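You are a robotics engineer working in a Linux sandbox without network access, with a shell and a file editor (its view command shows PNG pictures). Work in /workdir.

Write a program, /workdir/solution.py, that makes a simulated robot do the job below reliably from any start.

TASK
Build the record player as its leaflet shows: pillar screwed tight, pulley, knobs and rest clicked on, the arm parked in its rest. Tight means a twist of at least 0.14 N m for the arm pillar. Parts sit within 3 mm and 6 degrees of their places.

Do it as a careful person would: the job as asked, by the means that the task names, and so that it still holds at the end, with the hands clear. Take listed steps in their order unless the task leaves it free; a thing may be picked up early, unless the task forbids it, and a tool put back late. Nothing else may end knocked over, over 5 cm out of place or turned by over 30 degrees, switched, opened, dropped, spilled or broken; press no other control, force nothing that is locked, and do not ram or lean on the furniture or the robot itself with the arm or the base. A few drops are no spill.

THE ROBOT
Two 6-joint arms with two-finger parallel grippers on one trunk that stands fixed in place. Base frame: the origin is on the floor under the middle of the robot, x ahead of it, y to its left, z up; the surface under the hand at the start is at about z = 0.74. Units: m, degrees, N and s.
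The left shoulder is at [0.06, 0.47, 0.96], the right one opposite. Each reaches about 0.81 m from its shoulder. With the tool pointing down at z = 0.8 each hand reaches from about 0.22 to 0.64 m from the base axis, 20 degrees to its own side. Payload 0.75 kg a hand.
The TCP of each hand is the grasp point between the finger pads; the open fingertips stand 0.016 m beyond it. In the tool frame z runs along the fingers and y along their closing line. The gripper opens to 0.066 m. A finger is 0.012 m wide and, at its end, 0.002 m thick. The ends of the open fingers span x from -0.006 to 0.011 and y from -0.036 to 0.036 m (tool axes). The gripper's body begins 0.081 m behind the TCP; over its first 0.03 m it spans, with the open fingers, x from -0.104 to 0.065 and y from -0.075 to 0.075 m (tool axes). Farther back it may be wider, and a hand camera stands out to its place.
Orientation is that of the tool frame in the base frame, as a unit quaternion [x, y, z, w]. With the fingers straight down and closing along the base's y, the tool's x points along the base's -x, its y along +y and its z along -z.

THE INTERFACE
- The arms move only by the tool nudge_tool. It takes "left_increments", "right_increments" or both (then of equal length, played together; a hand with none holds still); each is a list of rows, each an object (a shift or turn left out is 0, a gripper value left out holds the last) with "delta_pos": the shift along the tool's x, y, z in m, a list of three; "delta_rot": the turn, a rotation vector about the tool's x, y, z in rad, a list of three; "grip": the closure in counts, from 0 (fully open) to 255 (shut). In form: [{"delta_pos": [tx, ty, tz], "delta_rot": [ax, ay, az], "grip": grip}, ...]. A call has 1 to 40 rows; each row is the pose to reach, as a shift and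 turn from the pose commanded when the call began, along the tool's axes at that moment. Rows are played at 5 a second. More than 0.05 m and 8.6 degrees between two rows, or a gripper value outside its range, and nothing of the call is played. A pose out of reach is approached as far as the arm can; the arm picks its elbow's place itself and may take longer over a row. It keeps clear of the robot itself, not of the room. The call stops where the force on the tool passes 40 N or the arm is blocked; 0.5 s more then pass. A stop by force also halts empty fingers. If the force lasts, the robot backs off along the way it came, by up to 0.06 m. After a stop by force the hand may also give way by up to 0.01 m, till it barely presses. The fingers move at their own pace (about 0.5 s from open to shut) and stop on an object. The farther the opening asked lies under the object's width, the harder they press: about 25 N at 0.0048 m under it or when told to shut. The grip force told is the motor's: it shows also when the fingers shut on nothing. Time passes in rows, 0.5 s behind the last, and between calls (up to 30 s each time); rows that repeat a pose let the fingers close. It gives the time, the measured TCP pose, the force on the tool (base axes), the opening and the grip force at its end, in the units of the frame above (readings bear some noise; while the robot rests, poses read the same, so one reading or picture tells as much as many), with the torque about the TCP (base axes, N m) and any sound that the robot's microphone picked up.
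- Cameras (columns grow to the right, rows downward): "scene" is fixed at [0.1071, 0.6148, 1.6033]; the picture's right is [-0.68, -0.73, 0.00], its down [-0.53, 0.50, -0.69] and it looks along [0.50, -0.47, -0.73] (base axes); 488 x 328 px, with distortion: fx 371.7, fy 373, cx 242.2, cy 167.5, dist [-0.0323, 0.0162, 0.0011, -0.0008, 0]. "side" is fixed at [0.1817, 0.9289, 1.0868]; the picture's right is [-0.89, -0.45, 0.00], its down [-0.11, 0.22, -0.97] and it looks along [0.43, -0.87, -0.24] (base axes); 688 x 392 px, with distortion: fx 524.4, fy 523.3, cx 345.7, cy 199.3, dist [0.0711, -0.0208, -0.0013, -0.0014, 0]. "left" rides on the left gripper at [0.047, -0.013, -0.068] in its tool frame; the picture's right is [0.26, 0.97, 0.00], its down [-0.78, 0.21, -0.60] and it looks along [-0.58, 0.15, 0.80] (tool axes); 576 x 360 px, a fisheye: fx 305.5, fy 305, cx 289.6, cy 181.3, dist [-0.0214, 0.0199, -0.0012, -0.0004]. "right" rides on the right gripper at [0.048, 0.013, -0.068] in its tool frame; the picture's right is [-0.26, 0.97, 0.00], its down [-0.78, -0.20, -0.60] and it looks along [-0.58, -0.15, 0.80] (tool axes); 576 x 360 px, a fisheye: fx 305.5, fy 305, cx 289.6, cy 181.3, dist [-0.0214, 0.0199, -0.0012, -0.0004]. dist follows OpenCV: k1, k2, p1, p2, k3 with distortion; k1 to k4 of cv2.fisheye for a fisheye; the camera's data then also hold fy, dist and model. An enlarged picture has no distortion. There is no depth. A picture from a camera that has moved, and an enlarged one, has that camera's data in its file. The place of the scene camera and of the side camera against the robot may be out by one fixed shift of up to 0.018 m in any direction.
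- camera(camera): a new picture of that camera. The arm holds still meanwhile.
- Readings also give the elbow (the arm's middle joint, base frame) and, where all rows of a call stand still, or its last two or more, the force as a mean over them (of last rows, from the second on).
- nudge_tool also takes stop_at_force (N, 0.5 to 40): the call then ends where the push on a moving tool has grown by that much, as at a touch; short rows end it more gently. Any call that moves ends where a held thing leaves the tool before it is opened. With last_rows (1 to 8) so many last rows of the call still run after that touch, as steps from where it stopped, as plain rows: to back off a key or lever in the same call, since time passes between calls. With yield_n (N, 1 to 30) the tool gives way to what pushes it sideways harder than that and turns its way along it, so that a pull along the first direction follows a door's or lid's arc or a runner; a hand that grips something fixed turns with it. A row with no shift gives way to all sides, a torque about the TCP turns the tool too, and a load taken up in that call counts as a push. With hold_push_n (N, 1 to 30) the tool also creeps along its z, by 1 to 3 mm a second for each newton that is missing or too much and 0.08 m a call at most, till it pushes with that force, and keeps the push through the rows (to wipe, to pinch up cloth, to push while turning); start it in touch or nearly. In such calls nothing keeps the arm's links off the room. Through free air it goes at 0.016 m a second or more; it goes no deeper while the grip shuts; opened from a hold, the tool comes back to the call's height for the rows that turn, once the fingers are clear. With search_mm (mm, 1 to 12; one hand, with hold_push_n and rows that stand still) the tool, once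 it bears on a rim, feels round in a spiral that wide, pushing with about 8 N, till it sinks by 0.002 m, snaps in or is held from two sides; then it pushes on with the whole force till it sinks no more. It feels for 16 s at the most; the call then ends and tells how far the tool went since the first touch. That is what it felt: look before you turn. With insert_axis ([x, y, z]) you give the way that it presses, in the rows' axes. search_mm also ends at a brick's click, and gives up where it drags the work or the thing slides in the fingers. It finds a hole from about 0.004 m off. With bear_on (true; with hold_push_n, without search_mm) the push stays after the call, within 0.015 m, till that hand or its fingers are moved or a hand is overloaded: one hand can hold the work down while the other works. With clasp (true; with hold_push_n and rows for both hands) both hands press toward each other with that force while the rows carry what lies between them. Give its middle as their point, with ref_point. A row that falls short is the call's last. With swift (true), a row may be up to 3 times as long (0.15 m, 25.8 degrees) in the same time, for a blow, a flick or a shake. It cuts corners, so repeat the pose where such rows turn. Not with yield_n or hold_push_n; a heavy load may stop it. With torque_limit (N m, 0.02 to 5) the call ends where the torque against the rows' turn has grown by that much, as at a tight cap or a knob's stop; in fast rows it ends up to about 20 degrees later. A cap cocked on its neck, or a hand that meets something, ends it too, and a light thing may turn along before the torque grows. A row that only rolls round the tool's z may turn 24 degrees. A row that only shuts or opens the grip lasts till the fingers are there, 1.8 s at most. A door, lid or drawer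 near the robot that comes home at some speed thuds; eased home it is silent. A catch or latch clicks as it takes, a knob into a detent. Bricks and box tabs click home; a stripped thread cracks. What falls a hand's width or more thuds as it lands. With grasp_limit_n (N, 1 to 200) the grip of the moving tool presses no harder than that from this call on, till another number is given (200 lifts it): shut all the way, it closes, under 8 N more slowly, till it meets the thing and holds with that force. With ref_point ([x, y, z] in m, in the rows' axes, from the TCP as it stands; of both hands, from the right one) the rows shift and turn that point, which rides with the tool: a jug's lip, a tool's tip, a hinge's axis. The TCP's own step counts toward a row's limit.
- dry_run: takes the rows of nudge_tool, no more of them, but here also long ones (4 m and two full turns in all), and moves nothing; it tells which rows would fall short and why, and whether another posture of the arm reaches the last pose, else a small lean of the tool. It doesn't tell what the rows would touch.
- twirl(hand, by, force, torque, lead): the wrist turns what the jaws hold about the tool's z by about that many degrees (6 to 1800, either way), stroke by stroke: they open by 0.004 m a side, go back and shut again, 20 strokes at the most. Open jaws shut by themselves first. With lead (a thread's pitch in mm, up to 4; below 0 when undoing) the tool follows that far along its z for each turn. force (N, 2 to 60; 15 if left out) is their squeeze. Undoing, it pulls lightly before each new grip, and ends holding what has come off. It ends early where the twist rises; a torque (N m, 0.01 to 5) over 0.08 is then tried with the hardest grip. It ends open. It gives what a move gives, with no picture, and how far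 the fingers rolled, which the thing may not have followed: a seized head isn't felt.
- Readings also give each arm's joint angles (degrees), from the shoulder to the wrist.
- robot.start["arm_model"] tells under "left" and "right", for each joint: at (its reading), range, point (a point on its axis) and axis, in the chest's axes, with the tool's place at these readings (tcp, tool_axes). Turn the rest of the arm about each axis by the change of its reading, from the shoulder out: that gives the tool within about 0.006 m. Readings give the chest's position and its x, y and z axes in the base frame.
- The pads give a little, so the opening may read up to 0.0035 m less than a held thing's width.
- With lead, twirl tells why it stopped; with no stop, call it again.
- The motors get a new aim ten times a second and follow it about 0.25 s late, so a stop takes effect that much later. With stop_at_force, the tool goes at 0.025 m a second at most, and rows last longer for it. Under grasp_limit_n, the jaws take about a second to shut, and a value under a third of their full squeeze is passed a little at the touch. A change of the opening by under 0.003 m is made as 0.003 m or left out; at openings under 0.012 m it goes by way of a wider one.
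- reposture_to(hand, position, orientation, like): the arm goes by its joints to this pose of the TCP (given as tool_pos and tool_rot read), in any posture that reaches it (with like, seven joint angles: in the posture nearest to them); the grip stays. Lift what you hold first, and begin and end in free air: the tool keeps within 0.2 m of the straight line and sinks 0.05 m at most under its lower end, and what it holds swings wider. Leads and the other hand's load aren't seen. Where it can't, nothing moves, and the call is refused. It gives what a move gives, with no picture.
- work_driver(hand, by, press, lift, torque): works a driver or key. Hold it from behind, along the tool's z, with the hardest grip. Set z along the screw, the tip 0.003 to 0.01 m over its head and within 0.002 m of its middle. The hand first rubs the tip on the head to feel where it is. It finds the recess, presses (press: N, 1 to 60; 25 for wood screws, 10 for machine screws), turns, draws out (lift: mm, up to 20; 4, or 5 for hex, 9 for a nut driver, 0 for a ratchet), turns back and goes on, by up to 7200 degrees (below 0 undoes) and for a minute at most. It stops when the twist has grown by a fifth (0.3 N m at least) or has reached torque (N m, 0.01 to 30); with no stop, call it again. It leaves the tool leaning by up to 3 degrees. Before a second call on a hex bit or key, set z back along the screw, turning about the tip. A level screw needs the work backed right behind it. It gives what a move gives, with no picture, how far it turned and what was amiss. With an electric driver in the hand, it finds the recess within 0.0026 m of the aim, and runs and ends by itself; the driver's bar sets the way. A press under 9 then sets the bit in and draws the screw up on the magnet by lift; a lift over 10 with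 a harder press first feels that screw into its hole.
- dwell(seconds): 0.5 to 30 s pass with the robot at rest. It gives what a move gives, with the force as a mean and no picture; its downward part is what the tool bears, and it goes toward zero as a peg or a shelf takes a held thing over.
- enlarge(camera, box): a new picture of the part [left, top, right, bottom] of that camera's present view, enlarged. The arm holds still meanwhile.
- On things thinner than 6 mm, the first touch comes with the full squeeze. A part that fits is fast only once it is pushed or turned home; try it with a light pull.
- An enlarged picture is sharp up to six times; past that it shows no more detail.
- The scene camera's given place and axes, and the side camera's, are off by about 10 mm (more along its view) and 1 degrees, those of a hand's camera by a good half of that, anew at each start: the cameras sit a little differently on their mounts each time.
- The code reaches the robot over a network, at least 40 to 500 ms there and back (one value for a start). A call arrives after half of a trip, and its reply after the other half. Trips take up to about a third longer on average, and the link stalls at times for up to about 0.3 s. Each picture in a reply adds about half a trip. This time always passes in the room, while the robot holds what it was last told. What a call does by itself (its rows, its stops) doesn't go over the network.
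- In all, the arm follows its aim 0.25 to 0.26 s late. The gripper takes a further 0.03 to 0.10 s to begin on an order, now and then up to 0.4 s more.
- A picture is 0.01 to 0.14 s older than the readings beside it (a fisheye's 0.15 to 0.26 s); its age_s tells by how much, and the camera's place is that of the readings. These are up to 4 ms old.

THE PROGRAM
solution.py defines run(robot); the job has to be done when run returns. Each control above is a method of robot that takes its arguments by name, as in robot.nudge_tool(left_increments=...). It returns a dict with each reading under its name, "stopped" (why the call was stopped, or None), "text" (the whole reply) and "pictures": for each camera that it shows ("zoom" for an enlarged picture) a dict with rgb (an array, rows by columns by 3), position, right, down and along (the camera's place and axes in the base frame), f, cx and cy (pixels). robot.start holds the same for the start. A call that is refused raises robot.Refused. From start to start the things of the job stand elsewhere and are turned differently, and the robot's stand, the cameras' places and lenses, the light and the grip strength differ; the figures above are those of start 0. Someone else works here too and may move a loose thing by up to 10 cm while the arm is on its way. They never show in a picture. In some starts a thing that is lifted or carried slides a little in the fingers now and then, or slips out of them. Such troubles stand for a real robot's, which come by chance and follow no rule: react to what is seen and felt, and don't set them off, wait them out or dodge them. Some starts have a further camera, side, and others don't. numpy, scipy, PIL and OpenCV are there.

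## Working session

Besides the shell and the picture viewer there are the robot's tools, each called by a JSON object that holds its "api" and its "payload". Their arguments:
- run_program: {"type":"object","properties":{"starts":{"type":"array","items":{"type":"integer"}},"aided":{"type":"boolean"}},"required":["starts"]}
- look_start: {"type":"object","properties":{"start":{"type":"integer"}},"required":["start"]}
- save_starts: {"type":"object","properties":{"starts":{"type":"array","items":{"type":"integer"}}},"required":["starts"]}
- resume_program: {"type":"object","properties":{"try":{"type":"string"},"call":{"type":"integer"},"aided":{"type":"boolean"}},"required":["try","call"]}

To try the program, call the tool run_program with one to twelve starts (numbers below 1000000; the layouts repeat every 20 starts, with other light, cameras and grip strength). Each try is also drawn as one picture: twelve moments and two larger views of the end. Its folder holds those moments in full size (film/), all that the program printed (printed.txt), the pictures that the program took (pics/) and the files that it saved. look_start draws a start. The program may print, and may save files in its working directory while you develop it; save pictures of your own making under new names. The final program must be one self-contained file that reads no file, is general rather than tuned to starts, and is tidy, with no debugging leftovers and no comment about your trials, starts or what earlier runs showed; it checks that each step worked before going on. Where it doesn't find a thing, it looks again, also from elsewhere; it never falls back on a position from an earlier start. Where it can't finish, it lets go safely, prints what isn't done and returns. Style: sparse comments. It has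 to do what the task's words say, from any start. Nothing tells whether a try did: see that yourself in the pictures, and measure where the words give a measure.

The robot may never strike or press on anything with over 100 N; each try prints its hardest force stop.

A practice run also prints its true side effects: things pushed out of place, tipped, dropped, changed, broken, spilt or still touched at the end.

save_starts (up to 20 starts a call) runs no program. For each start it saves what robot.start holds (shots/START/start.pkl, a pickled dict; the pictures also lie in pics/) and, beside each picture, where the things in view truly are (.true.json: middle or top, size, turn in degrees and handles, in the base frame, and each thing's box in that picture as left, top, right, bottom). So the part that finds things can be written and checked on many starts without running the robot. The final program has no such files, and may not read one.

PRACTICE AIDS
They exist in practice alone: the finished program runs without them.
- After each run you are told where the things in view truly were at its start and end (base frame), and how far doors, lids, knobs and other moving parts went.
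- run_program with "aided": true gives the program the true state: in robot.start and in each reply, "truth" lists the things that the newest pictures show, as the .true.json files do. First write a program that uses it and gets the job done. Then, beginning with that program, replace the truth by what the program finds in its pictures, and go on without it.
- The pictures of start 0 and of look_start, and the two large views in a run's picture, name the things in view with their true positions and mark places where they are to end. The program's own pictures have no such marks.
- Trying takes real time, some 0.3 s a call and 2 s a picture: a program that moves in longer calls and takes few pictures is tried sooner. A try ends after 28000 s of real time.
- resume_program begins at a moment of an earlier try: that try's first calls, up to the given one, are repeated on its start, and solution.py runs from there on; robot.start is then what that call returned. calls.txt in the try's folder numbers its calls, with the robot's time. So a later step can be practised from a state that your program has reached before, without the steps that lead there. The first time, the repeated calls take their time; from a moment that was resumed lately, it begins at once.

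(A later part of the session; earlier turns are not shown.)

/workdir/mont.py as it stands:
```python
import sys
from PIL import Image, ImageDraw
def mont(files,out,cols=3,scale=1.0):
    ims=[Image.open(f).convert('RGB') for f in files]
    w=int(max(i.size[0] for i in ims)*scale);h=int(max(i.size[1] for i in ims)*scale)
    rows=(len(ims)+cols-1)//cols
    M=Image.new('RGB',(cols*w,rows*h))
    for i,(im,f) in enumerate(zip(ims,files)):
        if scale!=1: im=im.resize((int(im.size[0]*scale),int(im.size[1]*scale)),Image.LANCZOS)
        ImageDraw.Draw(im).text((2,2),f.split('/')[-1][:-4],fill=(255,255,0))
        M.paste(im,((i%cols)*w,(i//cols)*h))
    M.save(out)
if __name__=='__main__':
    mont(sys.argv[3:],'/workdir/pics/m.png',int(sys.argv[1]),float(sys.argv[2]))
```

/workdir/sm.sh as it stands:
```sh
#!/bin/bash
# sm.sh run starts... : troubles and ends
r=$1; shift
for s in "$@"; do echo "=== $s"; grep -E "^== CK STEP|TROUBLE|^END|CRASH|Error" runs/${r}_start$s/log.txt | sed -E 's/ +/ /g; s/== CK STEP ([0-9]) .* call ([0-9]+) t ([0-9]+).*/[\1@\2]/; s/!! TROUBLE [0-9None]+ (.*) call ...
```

{"api": "run_program", "payload": {"starts": [157,141,148,149,158,159,140,143], "aided": true}}

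```text
start 157: the program ran to its end; ended at 2329 s after 1436 calls; force stops 0; side effects: none; picture: runs/031_start157/film.png
truly, at the start (base frame, m): player plinth middle [0.672, -0.141, 0.777], turned 1.0 degrees; idler wheel middle [0.422, 0.239, 0.755], turned -137.0 degrees; turntable platter middle [0.619, 0.211, 0.77], turned -93.0 degrees; tone arm middle [0.423, -0.144, 0.758], turned -147.0 degrees; balance weight middle [0.562, -0.397, 0.762], turned -93.0 degrees; pickup head middle [0.411, -0.273, 0.759], turned 71.0 degrees; motor pulley middle [0.432, 0.148, 0.757], turned -6.0 degrees; arm pillar middle [0.509, 0.072, 0.766], turned 2.0 degrees; arm rest middle [0.42, -0.072, 0.757], turned -33.0 degrees; control knob middle [0.419, 0.375, 0.758], turned 121.0 degrees; control knob middle [0.482, 0.266, 0.758], turned 44.0 degrees; green work board middle [0.55, -0.046, 0.754], turned -93.0 degrees
truly, at the end (base frame, m): player plinth middle [0.416, 0.082, 0.778], turned -29.0 degrees; idler wheel middle [0.376, 0.157, 0.797], turned 111.0 degrees; turntable platter middle [0.614, 0.216, 0.77], turned -93.0 degrees; tone arm middle [0.454, -0.376, 0.758], turned -167.0 degrees; balance weight middle [0.555, -0.391, 0.762], turned -93.0 degrees; pickup head middle [0.405, -0.267, 0.759], turned 71.0 degrees; motor pulley middle [0.363, 0.135, 0.798], turned -111.0 degrees; arm pillar middle [0.481, 0.325, 0.766], turned 31.0 degrees; arm rest middle [0.412, -0.149, 0.757], turned 167.0 degrees; control knob middle [0.415, 0.381, 0.758], turned 121.0 degrees; control knob middle [0.477, 0.272, 0.758], turned 44.0 degrees
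Trying again: the plinth does not follow
Trying again: the grasp has missed
Trying again: the grasp has missed
Trying again: the pulley is not home
Trying again: the place for the pulley does not show
Trying again: the idler wheel is not home
Trying again: the idler wheel is not home
Trying again: the idler wheel is not home
Trying again: the idler wheel is not home
Trying again: the idler wheel is not home
Trying again: the idler wheel is not home
Trying again: the idler wheel is not home
Trying again: the idler wheel is not home
Trying again: the idler wheel is not home
Trying again: the idler wheel is not home
Trying again: the idler wheel is not home
Trying again: the idler wheel is not home
Trying again: the idler wheel is not home
Trying again: the idler wheel is not home
Trying again: the idler wheel is not home
Not fitted: idler wheel, knob, knob, platter, pillar, arm rest, tone arm, balance weight, pickup head

start 141: the program ran to its end; ended at 1538 s after 771 calls; force stops 0; side effects: none; picture: runs/031_start141/film.png
truly, at the start (base frame, m): player plinth middle [0.499, -0.08, 0.779], turned 177.0 degrees; idler wheel middle [0.42, 0.317, 0.755], turned 38.0 degrees; turntable platter middle [0.588, 0.239, 0.77], turned 1.0 degrees; tone arm middle [0.711, -0.241, 0.758], turned 71.0 degrees; balance weight middle [0.604, -0.416, 0.762], turned -89.0 degrees; pickup head middle [0.431, -0.348, 0.759], turned -112.0 degrees; motor pulley middle [0.478, 0.316, 0.757], turned -178.0 degrees; arm pillar middle [0.547, -0.366, 0.766], turned 118.0 degrees; arm rest middle [0.658, -0.141, 0.757], turned -170.0 degrees; control knob middle [0.415, 0.202, 0.758], turned 45.0 degrees; control knob middle [0.585, 0.359, 0.758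], turned 31.0 degrees; green work board middle [0.566, -0.067, 0.754], turned -89.0 degrees
truly, at the end (base frame, m): player plinth middle [0.416, -0.044, 0.777], turned -177.0 degrees; idler wheel middle [0.489, -0.087, 0.8], turned 102.0 degrees; turntable platter middle [0.455, -0.047, 0.814], turned 16.0 degrees; tone arm middle [0.336, -0.064, 0.824], turned -177.0 degrees; balance weight middle [0.338, -0.123, 0.829], turned -177.0 degrees; pickup head middle [0.332, 0.019, 0.826], turned -177.0 degrees; motor pulley middle [0.488, -0.061, 0.802], turned -167.0 degrees; arm pillar middle [0.338, -0.103, 0.804], turned 76.0 degrees; arm rest middle [0.334, -0.026, 0.811], turned 4.0 degrees; control knob middle [0.516, 0.037, 0.802], turned 49.0 degrees; control knob middle [0.382, 0.03, 0.798], turned -10.0 degrees
Trying again: stopped in row 7 (left hand): the arm was blocked; the commanded pose is now the measured one
stopped in row 14 (left hand): the arm was blocked; the commanded pose is now the measured one
The record player is built.

start 148: the program ran to its end; ended at 1193 s after 704 calls; force stops 0; side effects: none; picture: runs/031_start148/film.png
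truly, at the start (base frame, m): player plinth middle [0.449, -0.05, 0.777], turned -2.0 degrees; idler wheel middle [0.42, 0.198, 0.755], turned -72.0 degrees; turntable platter middle [0.616, 0.251, 0.77], turned -37.0 degrees; tone arm middle [0.689, -0.2, 0.764], turned -27.0 degrees; balance weight middle [0.605, -0.337, 0.762], turned -90.0 degrees; pickup head middle [0.442, -0.326, 0.759], turned -126.0 degrees; motor pulley middle [0.581, 0.083, 0.757], turned 30.0 degrees; arm pillar middle [0.567, -0.343, 0.766], turned -86.0 degrees; arm rest middle [0.435, -0.289, 0.757], turned -130.0 degrees; control knob middle [0.436, 0.4, 0.758], turned 144.0 degrees; control knob middle [0.504, 0.437, 0.758], turned 5.0 degrees; green work board middle [0.577, 0.013, 0.754], turned -90.0 degrees
truly, at the end (base frame, m): player plinth middle [0.367, 0.0, 0.775], turned 7.0 degrees; idler wheel middle [0.29, 0.038, 0.792], turned -80.0 degrees; turntable platter middle [0.325, 0.0, 0.808], turned -91.0 degrees; tone arm middle [0.443, 0.025, 0.828], turned 7.0 degrees; balance weight middle [0.435, 0.085, 0.833], turned 7.0 degrees; pickup head middle [0.453, -0.055, 0.83], turned 6.0 degrees; motor pulley middle [0.293, 0.012, 0.794], turned -3.0 degrees; arm pillar middle [0.439, 0.064, 0.808], turned 156.0 degrees; arm rest middle [0.448, -0.012, 0.815], turned 7.0 degrees; control knob middle [0.271, -0.088, 0.792], turned -148.0 degrees; control knob middle [0.405, -0.072, 0.798], turned -78.0 degrees
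The record player is built.

start 149: the program ran to its end; ended at 1390 s after 816 calls; force stops 0; side effects: none; picture: runs/031_start149/film.png
truly, at the start (base frame, m): player plinth middle [0.433, 0.063, 0.778], turned -4.0 degrees; idler wheel middle [0.562, 0.489, 0.755], turned 79.0 degrees; turntable platter middle [0.605, 0.329, 0.77], turned -89.0 degrees; tone arm middle [0.456, -0.296, 0.76], turned 158.0 degrees; balance weight middle [0.588, -0.282, 0.762], turned -89.0 degrees; pickup head middle [0.453, -0.119, 0.759], turned 39.0 degrees; motor pulley middle [0.475, 0.409, 0.757], turned 82.0 degrees; arm pillar middle [0.684, -0.269, 0.766], turned 162.0 degrees; arm rest middle [0.654, -0.17, 0.757], turned 139.0 degrees; control knob middle [0.434, 0.455, 0.758], turned 116.0 degrees; control knob middle [0.486, 0.491, 0.758], turned 73.0 degrees; green work board middle [0.553, 0.068, 0.754], turned -89.0 degrees
truly, at the end (base frame, m): player plinth middle [0.43, 0.063, 0.777], turned -3.0 degrees; idler wheel middle [0.362, 0.113, 0.797], turned 14.0 degrees; turntable platter middle [0.389, 0.07, 0.812], turned -123.0 degrees; tone arm middle [0.51, 0.074, 0.828], turned -3.0 degrees; balance weight middle [0.513, 0.133, 0.834], turned -3.0 degrees; pickup head middle [0.506, -0.008, 0.831], turned -3.0 degrees; motor pulley middle [0.36, 0.087, 0.798], turned 20.0 degrees; arm pillar middle [0.513, 0.113, 0.809], turned 70.0 degrees; arm rest middle [0.508, 0.036, 0.816], turned -6.0 degrees; control knob middle [0.321, -0.007, 0.797], turned 44.0 degrees; control knob middle [0.455, -0.015, 0.8], turned 26.0 degrees
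Trying again: the pulley is not home
Trying again: the knob is not home
Trying again: stopped in row 5 (left hand): the held thing left the tool; the commanded pose is now the measured one
The record player is built.

start 158: the program ran to its end; ended at 2415 s after 1279 calls; force stops 0; side effects: none; picture: runs/031_start158/film.png
truly, at the start (base frame, m): player plinth middle [0.505, -0.055, 0.779], turned -91.0 degrees; idler wheel middle [0.389, 0.418, 0.755], turned -159.0 degrees; turntable platter middle [0.586, 0.252, 0.77], turned -90.0 degrees; tone arm middle [0.508, -0.301, 0.76], turned 166.0 degrees; balance weight middle [0.561, -0.358, 0.762], turned -90.0 degrees; pickup head middle [0.524, -0.463, 0.756], turned -1.0 degrees; motor pulley middle [0.373, -0.077, 0.757], turned 96.0 degrees; arm pillar middle [0.371, 0.055, 0.766], turned -170.0 degrees; arm rest middle [0.561, -0.458, 0.747], turned -96.0 degrees; control knob middle [0.386, 0.187, 0.758], turned 147.0 degrees; control knob middle [0.435, 0.141, 0.758], turned -104.0 degrees; green work board middle [0.531, -0.008, 0.754], turned -90.0 degrees
truly, at the end (base frame, m): player plinth middle [0.485, -0.058, 0.779], turned -99.0 degrees; idler wheel middle [0.543, 0.004, 0.8], turned -124.0 degrees; turntable platter middle [0.497, -0.02, 0.815], turned -116.0 degrees; tone arm middle [0.488, -0.14, 0.829], turned -100.0 degrees; balance weight middle [0.547, -0.15, 0.834], turned -99.0 degrees; pickup head middle [0.408, -0.127, 0.831], turned -99.0 degrees; motor pulley middle [0.518, 0.008, 0.802], turned 103.0 degrees; arm pillar middle [0.527, -0.146, 0.809], turned -15.0 degrees; arm rest middle [0.451, -0.134, 0.816], turned 82.0 degrees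; control knob middle [0.406, -0.076, 0.802], turned 78.0 degrees; control knob middle [0.427, 0.057, 0.802], turned -113.0 degrees
Trying again: what the hand was to take is not there
Trying again: the balance weight is no longer there
Trying again: the pickup head does not go onto its place
Trying again: the pickup head does not go onto its place
Trying again: the pickup head does not go onto its place
The record player is built.

start 159: the program ran to its end; ended at 1705 s after 825 calls; force stops 0; side effects: none; picture: runs/031_start159/film.png
truly, at the start (base frame, m): player plinth middle [0.454, -0.078, 0.778], turned -178.0 degrees; idler wheel middle [0.585, 0.381, 0.755], turned -152.0 degrees; turntable platter middle [0.59, 0.25, 0.77], turned -90.0 degrees; tone arm middle [0.676, -0.38, 0.756], turned 130.0 degrees; balance weight middle [0.565, -0.36, 0.762], turned -90.0 degrees; pickup head middle [0.468, -0.242, 0.759], turned -87.0 degrees; motor pulley middle [0.376, 0.17, 0.757], turned -108.0 degrees; arm pillar middle [0.323, -0.23, 0.752], turned 106.0 degrees; arm rest middle [0.51, -0.235, 0.757], turned 86.0 degrees; control knob middle [0.454, 0.408, 0.758], turned -70.0 degrees; control knob middle [0.421, 0.291, 0.758], turned 59.0 degrees; green work board middle [0.535, -0.01, 0.754], turned -90.0 degrees
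truly, at the end (base frame, m): player plinth middle [0.413, -0.049, 0.778], turned -160.0 degrees; idler wheel middle [0.495, -0.069, 0.801], turned 124.0 degrees; turntable platter middle [0.451, -0.04, 0.814], turned -134.0 degrees; tone arm middle [0.342, -0.091, 0.825], turned -160.0 degrees; balance weight middle [0.362, -0.147, 0.83], turned -160.0 degrees; pickup head middle [0.314, -0.015, 0.826], turned -160.0 degrees; motor pulley middle [0.486, -0.045, 0.802], turned -7.0 degrees; arm pillar middle [0.355, -0.128, 0.806], turned -127.0 degrees; arm rest middle [0.329, -0.056, 0.812], turned 20.0 degrees; control knob middle [0.359, 0.012, 0.798], turned -127.0 degrees; control knob middle [0.486, 0.057, 0.802], turned 49.0 degrees
Trying again: stopped in row 9 (left hand): the held thing left the tool; the commanded pose is now the measured one
Trying again: the pulley is not home
The record player is built.

start 140: the program ran to its end; ended at 1081 s after 668 calls; force stops 0; side effects: none; picture: runs/031_start140/film.png
truly, at the start (base frame, m): player plinth middle [0.576, 0.053, 0.779], turned -174.0 degrees; idler wheel middle [0.507, 0.289, 0.755], turned 61.0 degrees; turntable platter middle [0.64, 0.3, 0.77], turned -90.0 degrees; tone arm middle [0.643, -0.248, 0.764], turned 100.0 degrees; balance weight middle [0.615, -0.31, 0.762], turned -90.0 degrees; pickup head middle [0.421, -0.281, 0.759], turned -164.0 degrees; motor pulley middle [0.452, 0.328, 0.757], turned 115.0 degrees; arm pillar middle [0.665, -0.347, 0.766], turned 151.0 degrees; arm rest middle [0.643, -0.398, 0.755], turned -90.0 degrees; control knob middle [0.462, 0.385, 0.758], turned -155.0 degrees; control knob middle [0.503, 0.463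, 0.758], turned 14.0 degrees; green work board middle [0.585, 0.04, 0.754], turned -90.0 degrees
truly, at the end (base frame, m): player plinth middle [0.443, 0.039, 0.777], turned -160.0 degrees; idler wheel middle [0.525, 0.02, 0.801], turned 21.0 degrees; turntable platter middle [0.481, 0.048, 0.814], turned -122.0 degrees; tone arm middle [0.371, -0.002, 0.824], turned -161.0 degrees; balance weight middle [0.391, -0.058, 0.83], turned -161.0 degrees; pickup head middle [0.344, 0.076, 0.825], turned -160.0 degrees; motor pulley middle [0.516, 0.044, 0.802], turned 102.0 degrees; arm pillar middle [0.385, -0.039, 0.805], turned 96.0 degrees; arm rest middle [0.359, 0.033, 0.811], turned 19.0 degrees; control knob middle [0.516, 0.146, 0.802], turned 179.0 degrees; control knob middle [0.389, 0.101, 0.798], turned -40.0 degrees
The record player is built.

start 143: the program ran to its end; ended at 3812 s after 1800 calls; force stops 0; side effects: none; picture: runs/031_start143/film.png
truly, at the start (base frame, m): player plinth middle [0.538, -0.033, 0.779], turned -91.0 degrees; idler wheel middle [0.475, 0.151, 0.755], turned -97.0 degrees; turntable platter middle [0.632, 0.225, 0.77], turned -91.0 degrees; tone arm middle [0.461, -0.357, 0.76], turned 89.0 degrees; balance weight middle [0.596, -0.384, 0.762], turned -91.0 degrees; pickup head middle [0.697, -0.147, 0.759], turned 151.0 degrees; motor pulley middle [0.62, 0.345, 0.757], turned -109.0 degrees; arm pillar middle [0.622, -0.278, 0.766], turned 129.0 degrees; arm rest middle [0.582, -0.246, 0.757], turned -21.0 degrees; control knob middle [0.415, 0.064, 0.758], turned -51.0 degrees; control knob middle [0.435, 0.369, 0.758], turned -17.0 degrees
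truly, at the end (base frame, m): player plinth middle [0.47, -0.033, 0.779], turned -106.0 degrees; idler wheel middle [0.535, 0.023, 0.8], turned -99.0 degrees; turntable platter middle [0.48, 0.11, 0.802], turned -34.0 degrees; tone arm middle [0.459, -0.358, 0.76], turned 88.0 degrees; balance weight middle [0.594, -0.385, 0.762], turned -91.0 degrees; pickup head middle [0.695, -0.148, 0.759], turned 151.0 degrees; motor pulley middle [0.51, 0.03, 0.802], turned -158.0 degrees; arm pillar middle [0.619, -0.279, 0.766], turned 129.0 degrees; arm rest middle [0.58, -0.247, 0.757], turned -145.0 degrees; control knob middle [0.426, 0.089, 0.802], turned -113.0 degrees; control knob middle [0.389, -0.041, 0.802], turned -79.0 degrees
Trying again: the place for the platter does not show
Trying again: the place for the platter does not show
stopped in row 12 (left hand): the arm was blocked; the commanded pose is now the measured one
Trying again: the place for the platter does not show
Trying again: the place for the platter does not show
Trying again: the place for the platter does not show
Trying again: the platter is no longer there
Trying again: the platter is no longer there
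Trying again: the platter is no longer there
Trying again: the platter is no longer there
Trying again: the platter is no longer there
Trying again: the platter is no longer there
Trying again: the platter is no longer there
Trying again: the platter is no longer there
Trying again: the platter is no longer there
Trying again: the platter is no longer there
Not fitted: platter, pillar, arm rest, tone arm, balance weight, pickup head
```

```bash
cd /workdir && ./sm.sh 031 157 143 141 149 158 159; grep -n "SEAT idler" runs/031_start157/log.txt | head -5 | cut -c1-200
```

```text
=== 157
!the plinth does not follow @257 (bring_near); !the grasp has missed @327 (clench); !the grasp has missed @344 (clench); !the pulley is not home @435 (fit); !the place for the pulley does not show @501 (aim); [0@586] !the idler wheel is not home @658 (fit); !the idler wheel is not home @689 (fit); !the idler wheel is not home @720 (fit); !the idler wheel is not home @772 (fit); !the idler wheel is not home @864 (fit); !the idler wheel is not home @918 (fit); !the idler wheel is not home @971 (fit); !the idler wheel is not home @1024 (fit); !the idler wheel is not home @1124 (fit); !the idler wheel is not home @1155 (fit); !the idler wheel is not home @1207 (fit); !the idler wheel is not home @1238 (fit); !the idler wheel is not home @1329 (fit); !the idler wheel is not home @1381 (fit); !the idler wheel is not home @1435 (fit); END ['idler wheel', 'knob', 'knob', 'platter', 'pillar', 'arm rest', 'tone arm', 'balance weight', 'pickup head'] t 2328.5 cpu 401 
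=== 143
[0@166] [1@233] [2@278] [3@323] !the place for the platter does not show @348 (aim); !the place for the platter does not show @388 (aim); !the place for the platter does not show @427 (aim); !the place for the platter does not show @468 (aim); !the place for the platter does not show @597 (aim); !the platter is no longer there @614 (locate); !the platter is no longer there @739 (locate); !the platter is no longer there @857 (locate); !the platter is no longer there @1025 (locate); !the platter is no longer there @1139 (locate); !the platter is no longer there @1267 (locate); !the platter is no longer there @1395 (locate); !the platter is no longer there @1563 (locate); !the platter is no longer there @1681 (locate); !the platter is no longer there @1799 (locate); END ['platter', 'pillar', 'arm rest', 'tone arm', 'balance weight', 'pickup head'] t 3812.4 cpu 491.216510386 
=== 141
[0@124] [1@174] [2@219] [3@262] !stopped in row 7 (left hand): the arm was blocked; the commanded pose is now the measured one @283 (ensure); [4@340] [5@426] [6@529] [7@657] [8@710] [9@758] END [] t 1538.3 cpu 180.174296566 
=== 149
!the pulley is not home @120 (fit); [0@140] [1@189] !the knob is not home @240 (fit); [2@258] !stopped in row 5 (left hand): the held thing left the tool; the commanded pose is now the measured one @276 (ensure); [3@327] [4@374] [5@480] [6@563] [7@667] [8@752] [9@802] END [] t 1390.4 cpu 174.678612039 
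=== 158
[0@105] [1@170] [2@213] [3@258] [4@304] [5@474] [6@578] [7@629] !what the hand was to take is not there @635 (seize); !the balance weight is no longer there @647 (locate); [8@713] !the pickup head does not go onto its place @847 (mount); !the pickup head does not go onto its place @1006 (mount); !the pickup head does not go onto its place @1168 (mount); [9@1266] END [] t 2414.7 cpu 238.739073669 
=== 159
!stopped in row 9 (left hand): the held thing left the tool; the commanded pose is now the measured one @74 (ensure); !the pulley is not home @163 (fit); [0@185] [1@267] [2@328] [3@371] [4@417] [5@562] [6@665] [7@716] [8@765] [9@812] END [] t 1705.0 cpu 181.012184209 
605:SEAT idler wheel short -0.8 beside 5.0 0.4 deg [-2.6 -4.3 -0.8]
634:SEAT idler wheel short -1.0 beside 4.7 0.5 deg [-2.1 -4.2 -1. ]
663:SEAT idler wheel short -0.9 beside 4.7 0.4 deg [-1.9 -4.3 -0.9]
711:SEAT idler wheel short -1.0 beside 5.0 0.5 deg [-2.7 -4.2 -1. ]
800:SEAT idler wheel short -0.8 beside 4.9 0.5 deg [-2.6 -4.2 -0.8]
```

```bash
cd /workdir && grep -vE "^     feed|^(left|right) [0-9] met|^  File|^    +[~^a-z]|Traceback|^  push|^ion" runs/031_start157/log.txt | sed -E 's/ +/ /g; s/\[ /[/g; s/ \]/]/g; s/stopped in row ([0-9]+) \([a-z]+ hand\): (.{22})[^;]*;[a-z ]* one/STOP r\1 \2/' | cut -c1-170 | awk '/call 344/{p=1} p{print} /TROUBLE.*call 689/{exit}' | head -120
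```

```text
!! TROUBLE 0 the grasp has missed call 344 _hands.py", line 31, in clench
== CK trouble call 344 t 573 cpu 99 mem 555
find plinth met 0.71 [0.2 -0.4 -0.3] [-0.1 0. -0.1] 56
PULL 0 gain 16.9 [-71. 46.6 2.] left [-88.7 69.5] 12 deg [] 
pregrasp met 0.81 [-1. -5.5 -0.6] [0.1 -0.4 -0.3] 57
at grasp True [0.7 -2.4 1.] [0.9 0.3 0.2]
drawn None asked [-59.7 34.1 0.] got [-61.1 29.7 1.9] skew 1 tilt 1 F [9.8 -9. -4.4] w 0.0057 360
find plinth met 0.71 [1.7 -1.2 0.3] [0.1 -0. 2.7] 58
moved [-61.3 4.1 0.3] [0.1 0. 10.3]
== CK drawn call 365 t 603 cpu 101 mem 555
PULL 0 gain 4.7 [-39.8 5. 1.] left [-31.6 49.] -5 deg [] 
pregrasp met 0.82 [-5.3 -4.7 -0.5] [-0.6 0.7 0.3] 59
at grasp True [0.1 0.4 0.] [-0.2 0. 0.]
drawn None asked [-30.1 52.2 0.] got [-35.2 52.9 -3.1] skew 5 tilt 1 F [4.8 -8.7 -6.8] w 0.017 377
find plinth met 0.79 [-2.2 -1.1 -1.8] [0.8 -2.1 -2.2] 60
moved [-53.8 33.6 -1.9] [0.8 -2.1 -7.]
== CK drawn call 382 t 626 cpu 102 mem 555
locate pulley 0.92 [4.4 7.2 0.2] [1.2 -0.2 -75.2] [61, 62]
plan pulley left goal cost 0.0 0.0 0.0 w14/22 tilt 1 3
pregrasp met 0.93 [1.1 0.6 0.2] [-0.1 -0.1 0.] 63
at grasp True [-0.6 0.2 -0.6] [0. -0.3 -0.3]
held met 0.80 [-0.7 0.9 0.3] [0.4 0.2 0.6] w 0.0127 64
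== CK picked call 398 t 651 cpu 105 mem 555
held met 0.84 [-0.2 0. 0.3] [-0.1 0.2 0.] w 0.0127 65
plinth met 0.35 [-1. -0.7 -0.4] [-0.3 0.1 -0.5] [66]
aim met 0.76 [-3.2 -3.5 -0.5] [-1.3 -4.7 -0.4] [0.1 0. -0.1] [67, 68]
 fed left 4.9 side [1.3 -0.5 0.1] ang 0.3 F [-0.6 0.1 1.1] T [0.09 0.03 -0.03] w 0.0127 414
== CK entered call 414 t 665 cpu 106 mem 555
locate pulley 0.87 [0.3 -0.4 6.1] [0.1 0.3 -0.] [69, 70]
plinth met 0.33 [-0.9 -0.4 -0.2] [0. 0.4 0.] [71]
find plinth met 0.74 [0.3 -0. 0.3] [-0.1 -0. -0.] 72
SEAT pulley short 0.7 beside 5.6 0.5 deg [-2.9 -4.7 0.7]
!! TROUBLE 0 the pulley is not home call 435 rc/k_fit.py", line 211, in fit
== CK trouble call 435 t 694 cpu 109 mem 555
find plinth met 0.74 [-0.3 -0.2 -0.3] [-0. 0. 0.] 73
brown [('tter', np.float32(0.83), 2)]
 found platter [609. 234. 771.2] tilt 1 0.83 74
red [('head', np.float32(0.85), 2), ('heel', np.float32(0.82), 2), ('heel', np.float32(0.48), 2), ('heel', np.float32(0.47), 1)]
 found pickup head [409.7 -262. 760.7] tilt 1 0.85 75
 found idler wheel [410.1 259.4 758.8] tilt 2 0.82 76
brass [('ight', np.float32(0.86), 2), ('knob', np.float32(0.78), 2), ('knob', np.float32(0.78), 2), ('lley', np.float32(0.75), 2), ('lley', np.float32(0.73), 2), ('knob',
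 found balance weight [562.3 -382.6 762.4] tilt 87 0.86 77
 found knob [405.6 395.1 758.4] tilt 1 0.78 78
 found knob [470.7 287.5 757.7] tilt 3 0.78 79
 found pulley [567.3 -382.6 747.6] tilt 70 0.75 80
black [('rest', np.float32(0.84), 2), ('llar', np.float32(0.75), 2), ('rest', np.float32(0.64), 2), ('rest', np.float32(0.61), 1), ('rest', np.float32(0.51), 1), ('llar',
 found arm rest [413.4 -143.5 757.7] tilt 90 0.84 81
 found pillar [474.7 341.6 762.7] tilt 0 0.75 82
grey [(' arm', np.float32(0.8), 2), (' arm', np.float32(0.61), 1), (' arm', np.float32(0.5), 1)]
 found tone arm [458.9 -369.1 760.8] tilt 89 0.80 83
locate pulley 0.51 [15.4 -18.8 7.4] [119.2 -27.3 -117.2] [84, 85]
locate arm rest 0.88 [2.1 0.9 -0.2] [-0.2 0.2 1.5] [86, 87]
locate pillar 0.77 [-2.1 -4.6 1.3] [0.7 -0.8 -0.] [88, 89]
locate tone arm 0.79 [-1.1 0.6 -0.2] [0.6 0.1 -1.8] [90, 91]
brass [('lley', np.float32(0.73), 2), ('lley', np.float32(0.6), 1)]
 found pulley [362.9 136.9 793.9] tilt 3 0.73 92
locate pulley 0.86 [-3.1 -1.9 6.4] [2.3 -1. -0.] [93, 94]
locate pulley 0.86 [-0. 0.1 0.5] [-0.1 0. 0.] [95, 96]
plan pulley left goal cost 0.0 0.0 0.0 w14/22 tilt 3 2
pregrasp met 0.89 [-0.9 0. -0.7] [-0.2 0.4 0.] 97
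at grasp True [0.1 0.4 1.1] [-0.2 0.1 -0.1]
held met 0.80 [-0.3 0.9 -0.2] [-0.2 0. 0.2] w 0.012 98
== CK picked call 494 t 840 cpu 155 mem 555
held met 0.80 [-0.1 -0. 0.1] [-0.1 0. 0.] w 0.012 99
plinth met 0.34 [-1.7 -0.9 0.2] [0.2 0.3 -0.4] [100]
aim met 0.30 [0.4 -1. -1.1] [0.8 -0.8 -1.1] [0. -0. -0.] [101, 102]
!! TROUBLE 0 the place for the pulley does not show call 501 src/k_fit.py", line 40, in aim
== CK trouble call 501 t 846 cpu 156 mem 555
find plinth met 0.78 [-0.4 0.8 0.] [0.1 -0. -0.1] 103
locate pulley 0.86 [-18.4 -17.9 -6.6] [53. 86.6 87.3] [104, 105]
plan pulley left stage [0.525 0.33 0.75] z0 cost 2.4 2.5 1.5 w14/28 tilt 30 60
pregrasp met 0.87 [1.8 0.1 1.6] [0.1 -0.1 -0.] 106
at grasp False [-1. -2.3 -0.4] [0.1 0.8 -0.]
held met 0.73 [1.5 0.6 -1.3] [0.2 0.3 -0.8] w 0.012 107
held met 0.85 [0.3 0.1 -0.3] [-0.1 -2.1 0.2] w 0.012 108
== CK staged call 542 t 914 cpu 164 mem 555
locate pulley 0.90 [3.7 -0.4 2.3] [0.2 0.2 -0.] [109, 110]
plan pulley left goal cost 0.0 0.0 0.0 w14/22 tilt 0 3
pregrasp met 0.90 [-0.8 1. 0.7] [0.3 -0. 0.] 111
at grasp True [2.2 -0.1 0.1] [-0. 0.1 -0.1]
held met 0.73 [-1. 0.9 -0.1] [0.7 -0.2 -0.3] w 0.012 112
== CK picked call 558 t 938 cpu 168 mem 555
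held met 0.70 [-0.1 0. 0.1] [-0.1 0.1 0.] w 0.012 113
plinth met 0.37 [-1.1 -0.7 -0.2] [0. -0. -0.5] [114]
aim met 0.74 [-3. -4. 0.1] [-0.9 -5. 0.3] [0. 0. -0.] [115, 116]
 fed left 8.4 side [0.6 0.8 0.] ang 0.2 F [-4. 4. 7.5] T [-0.02 0.08 -0.01] w 0.012 573
 stirred left 8.0 side [0.6 0.1 0.] ang 0.4 F [-1.4 2.6 4.4] T [0.02 -0.06 -0.01] w 0.012 574
 stirred left 3.7 side [1.4 -0.4 0.1] ang 0.4 F [-0.5 0.1 1.6] T [-0.05 -0.09 0.03] w 0.012 575
== CK entered call 575 t 962 cpu 168 mem 555
== CK STEP 0 pulley call 586 t 975 cpu 169 mem 555
locate idler wheel 0.90 [-1.2 -3.6 -2.] [0.6 2.6 0.] [117, 118]
plan idler wheel left goal cost 0.1 0.0 0.0 w36/44 tilt 1 3
pregrasp met 0.94 [1.3 -0.8 -0.7] [0. -0.2 0.] 119
at grasp True [0.3 -0.5 0.6] [-0.1 -0.1 0.1]
held met 0.90 [-0.4 0.8 0.5] [0. 0.5 -0.] w 0.0345 120
== CK picked call 603 t 1002 cpu 171 mem 555
held met 0.88 [-0.1 0. 0.1] [-0. 0. 0.] w 0.0345 121
plinth met 0.39 [-0.3 -1.6 -0.1] [-0.1 -0.3 -0.] [122]
aim met 0.73 [-2.5 -4.1 -0.7] [-0.4 -4.9 -0.6] [-0. 0. -0.1] [123, 124]
 fed left 12.8 side [-0.8 1.2 -0.] ang 0.6 F [0.2 0.6 12.5] T [0.09 0.04 -0.03] w 0.0345 heard: snap 617
 stirred left 12.7 side [-1. 1.5 -0.] ang 0.5 F [0.5 -0.7 10.6] T [0.19 0.16 -0.01] w 0.0345 heard: snap 618
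 stirred left 12.6 side [-0.9 1.6 -0.] ang 0.5 F [-0.2 0.3 8.5] T [0.03 0.02 -0.01] w 0.0345 heard: snap 619
 fed left 12.8 side [-2.1 0.2 -0.1] ang 0.2 F [0.6 -2.3 5.1] T [-0.11 -0.05 0.04] w 0.0345 heard: snap 627
 stirred left 12.8 side [-2.4 0.5 -0.1] ang 0.3 F [-1.4 1.1 5.6] T [0.07 0.05 -0.02] w 0.0345 heard: snap 628
 stirred left 12.6 side [-2.8 0.9 -0.1] ang 0.5 F [-1.8 0.9 12.5] T [0.2 0.17 -0.05] w 0.0345 heard: snap 629
 fed left 8.7 side [1.1 -0.4 0.] ang 0.3 F [-0.3 -1.5 1.8] T [0. 0.06 0.02] w 0.0345 heard: snap 638
== CK entered call 638 t 1047 cpu 172 mem 555
locate idler wheel 0.90 [0.1 -0.9 0.5] [-0. -0.4 0.] [125, 126]
plinth met 0.36 [-0.9 -0.9 0.2] [0. 0.7 -0.4] [127]
find plinth met 0.75 [0. -0.2 0.] [-0.1 -0. -0.] 128
SEAT idler wheel short -0.8 beside 5.0 0.4 deg [-2.6 -4.3 -0.8]
!! TROUBLE 1 the idler wheel is not home call 658 rc/k_fit.py", line 211, in fit
== CK trouble call 658 t 1074 cpu 176 mem 555
find plinth met 0.75 [-0.2 -0.3 -0.1] [-0. -0. 0.] 129
locate idler wheel 0.90 [-0. -0.2 -0.] [0. 0. -0.] [130, 131]
plan idler wheel left goal cost 0.0 0.0 0.0 w36/44 tilt 2 2
pregrasp met 0.94 [-0.9 0.8 -0.4] [0.1 0.1 0.] 132
at grasp True [0.6 0.7 -0.3] [0. -0.1 -0.1]
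== CK picked call 675 t 1100 cpu 180 mem 555
== CK entered call 675 t 1100 cpu 180 mem 555
```

```bash
cd /workdir && python mont.py 2 1 runs/031_start157/v_127.jpg runs/031_start157/v_128.jpg runs/031_start157/v_123.jpg runs/031_start157/v_122.jpg; cat src/f_calib.py
```

```text
PLATE_RIM, PLATE_SLAB = rim(122, 92, 8), box_shape((-122, 122), (-92, 92), (-1.5, 0), "cream")
PLATE_AND_PLATTER = Shape().add(PLATE_SLAB, np.eye(4)).add(platter_shape(), at(*np.multiply(BEARING, MM), 3 * MM))
BOARD_RIM, BOARD_SLAB = rim(430, 165, 8), box_shape((-430, 430), (-165, 165), (-1, 0), "green")


def board_green(views):
    """The board's colour as a camera sees it: that of the greenest quarter of the table's middle."""
    points = (0.55, 0, BOARD_TOP) + grid(1, 0.05) * (0.14, 0.4, 0)
    hues = np.vstack([sample(view.hues(), uv[None])[0, view.inside(uv)] for view in views for uv in [view.project(points)]])
    return np.median(hues[hues[:, 0] <= np.percentile(hues[:, 0], 15)], axis=0)


def spot(view, shape, guess, reach, degrees):
    """The pose of a large, level thing by its paints, within a reach and a turn of a guess."""
    for yaws, slide in ((np.arange(-degrees, degrees + 1, 5), reach), (np.arange(-4, 5), 0.04)):
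        poses = np.array([guess @ frame(turn(EZ, yaw)) for yaw in yaws])
        scores, shifts = match(view, shape, poses, guess[:3, 3], slide)
        guess = shifted(poses[scores.argmax()], shifts[scores.argmax()])
    return guess


def spot_board(scene):
    """The board's pose from afar; what is neither green nor bare table may be hiding it."""
    view, paints = copy.copy(scene), scene.paints()
    view._paints = {**paints, "open": cv2.add(paints["green"], paints["wood"]), **dict.fromkeys(("grey", "red", "brass"), 0 * paints["green"])}
    return spot(view, BOARD_SLAB, frame(turn(EZ, -90), (0.55, 0, BOARD_TOP)), 0.2, 10)


def fit_plinth(view, shape, guess, reach, degrees, face=PLATE_SLAB):
    """The plinth's pose in one picture of a hand, and the share of its edges met; face is what shows of it from afar."""
    guess, plate, fits = spot(view, face, guess, reach, degrees), view.only("cream"), []
    for farther in (0, -0.07, 0.07):
        pose = spot(view, face, shifted(guess, farther * (guess[:3, 3] - view.pose[:3, 3])), 0.04, 0)
        if face is PLATE_SLAB:
            pose = refine([plate], PLATE_RIM, pose, (45, 30, 20, 14, 9, 6), (0.02, 4))[0]
            pose = refine([view], PLATE_RIM, pose, (6, 5, 4), (0.004, 1.5), first=True)[0]
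        else:
            pose = refine([view], shape, pose, (20, 14, 9, 7, 6), (0.01, 2))[0]
        for way in (pose, pose @ frame(turn(EZ, 180))) if degrees >= 90 else (pose,):
            fits.append(refine([view], shape, way, (5, 4, 3, 3, 2, 2, 1.5), (0.004, 1.5)))
    pose, met = max(fits, key=lambda fit: fit[1])
    return pose, met * min(1, len(visible_edges(view, PLATE_RIM, pose)[0]) / 45) * (angle(pose[:3, 2], EZ) < 12)


def fit_fingers(arm, views):
    """The camera's seat on the hand, from where the open fingers show."""
    shape, own = finger_edges(FULL_OPENING), [copy.copy(view) for view in views]
    for view in own:
        view.pose, view.blockers = arm.mount, []
    shifts = grid(0.024, 0.0016, (EX, EY, EZ))
    pose = frame(None, shifts[sum(scan(view, shape, np.eye(4), shifts, 3) for view in own[:3]).argmax()])
    pose, met = refine(own, shape, pose, (6, 4, 3, 2, 2, 1.5), (0.01, 0.8))
    return offset(step(arm.mount, -arm.seat_error), inv(pose) @ arm.mount), met


def fit_board(views, guess, plinth):
    """The board's pose from the pictures of the hands."""
    level = ((0.03, 0.03, 1e-4), (0.01, 0.01, 2))
    for view in views:
        view.block([(solid, plinth, 3 * MM) for solid in PLINTH.solids[:2]])
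    pose = refine([view.only("green") for view in views], BOARD_RIM, guess, (90, 60, 40, 25, 15, 9), level)[0]
    return refine(views, BOARD_RIM, pose, (6, 4, 3), level)[0]


def solve_offsets(sightings, plinth, seats):
    """Adjust the arms' joint offsets and camera seats, and the plinth's pose, until all sightings of it agree."""
    def misfit(x):
        own, pose = dict(zip(seats, x[6:].reshape(-1, 12))), step(plinth, x[:6])
        errors = [np.r_[pose[2, 3] - PLATE, pose[:2, 2]] / (0.0008, 0.015, 0.015)]
        for arm, y in own.items():
            errors += [y[:6] / (0.5, 0.5, 0.5, 2.5, 2.5, 2.5), (y[6:] - seats[arm]) / np.repeat((0.5 * MM, 0.004), 3)]
        for arm, view, seen in sightings:
            camera = step(arm.correction(view.read, own[arm][:6]) @ view.told, own[arm][6:])
            e = offset(camera @ seen, pose) / np.repeat((0.3 * MM, 0.002), 3)
            errors.append(e / (1 + (e / 3) ** 2) ** 0.25)
        return np.concatenate(errors)

    x = least_squares(misfit, np.concatenate([np.zeros(6)] + [np.r_[arm.offsets, arm.seat_error] for arm in seats]), x_scale="jac", max_nfev=25).x
    for arm, y in zip(seats, x[6:].reshape(-1, 12)):
        arm.offsets, arm.seat_error = y[:6], y[6:]
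    return step(plinth, x[:6])
```

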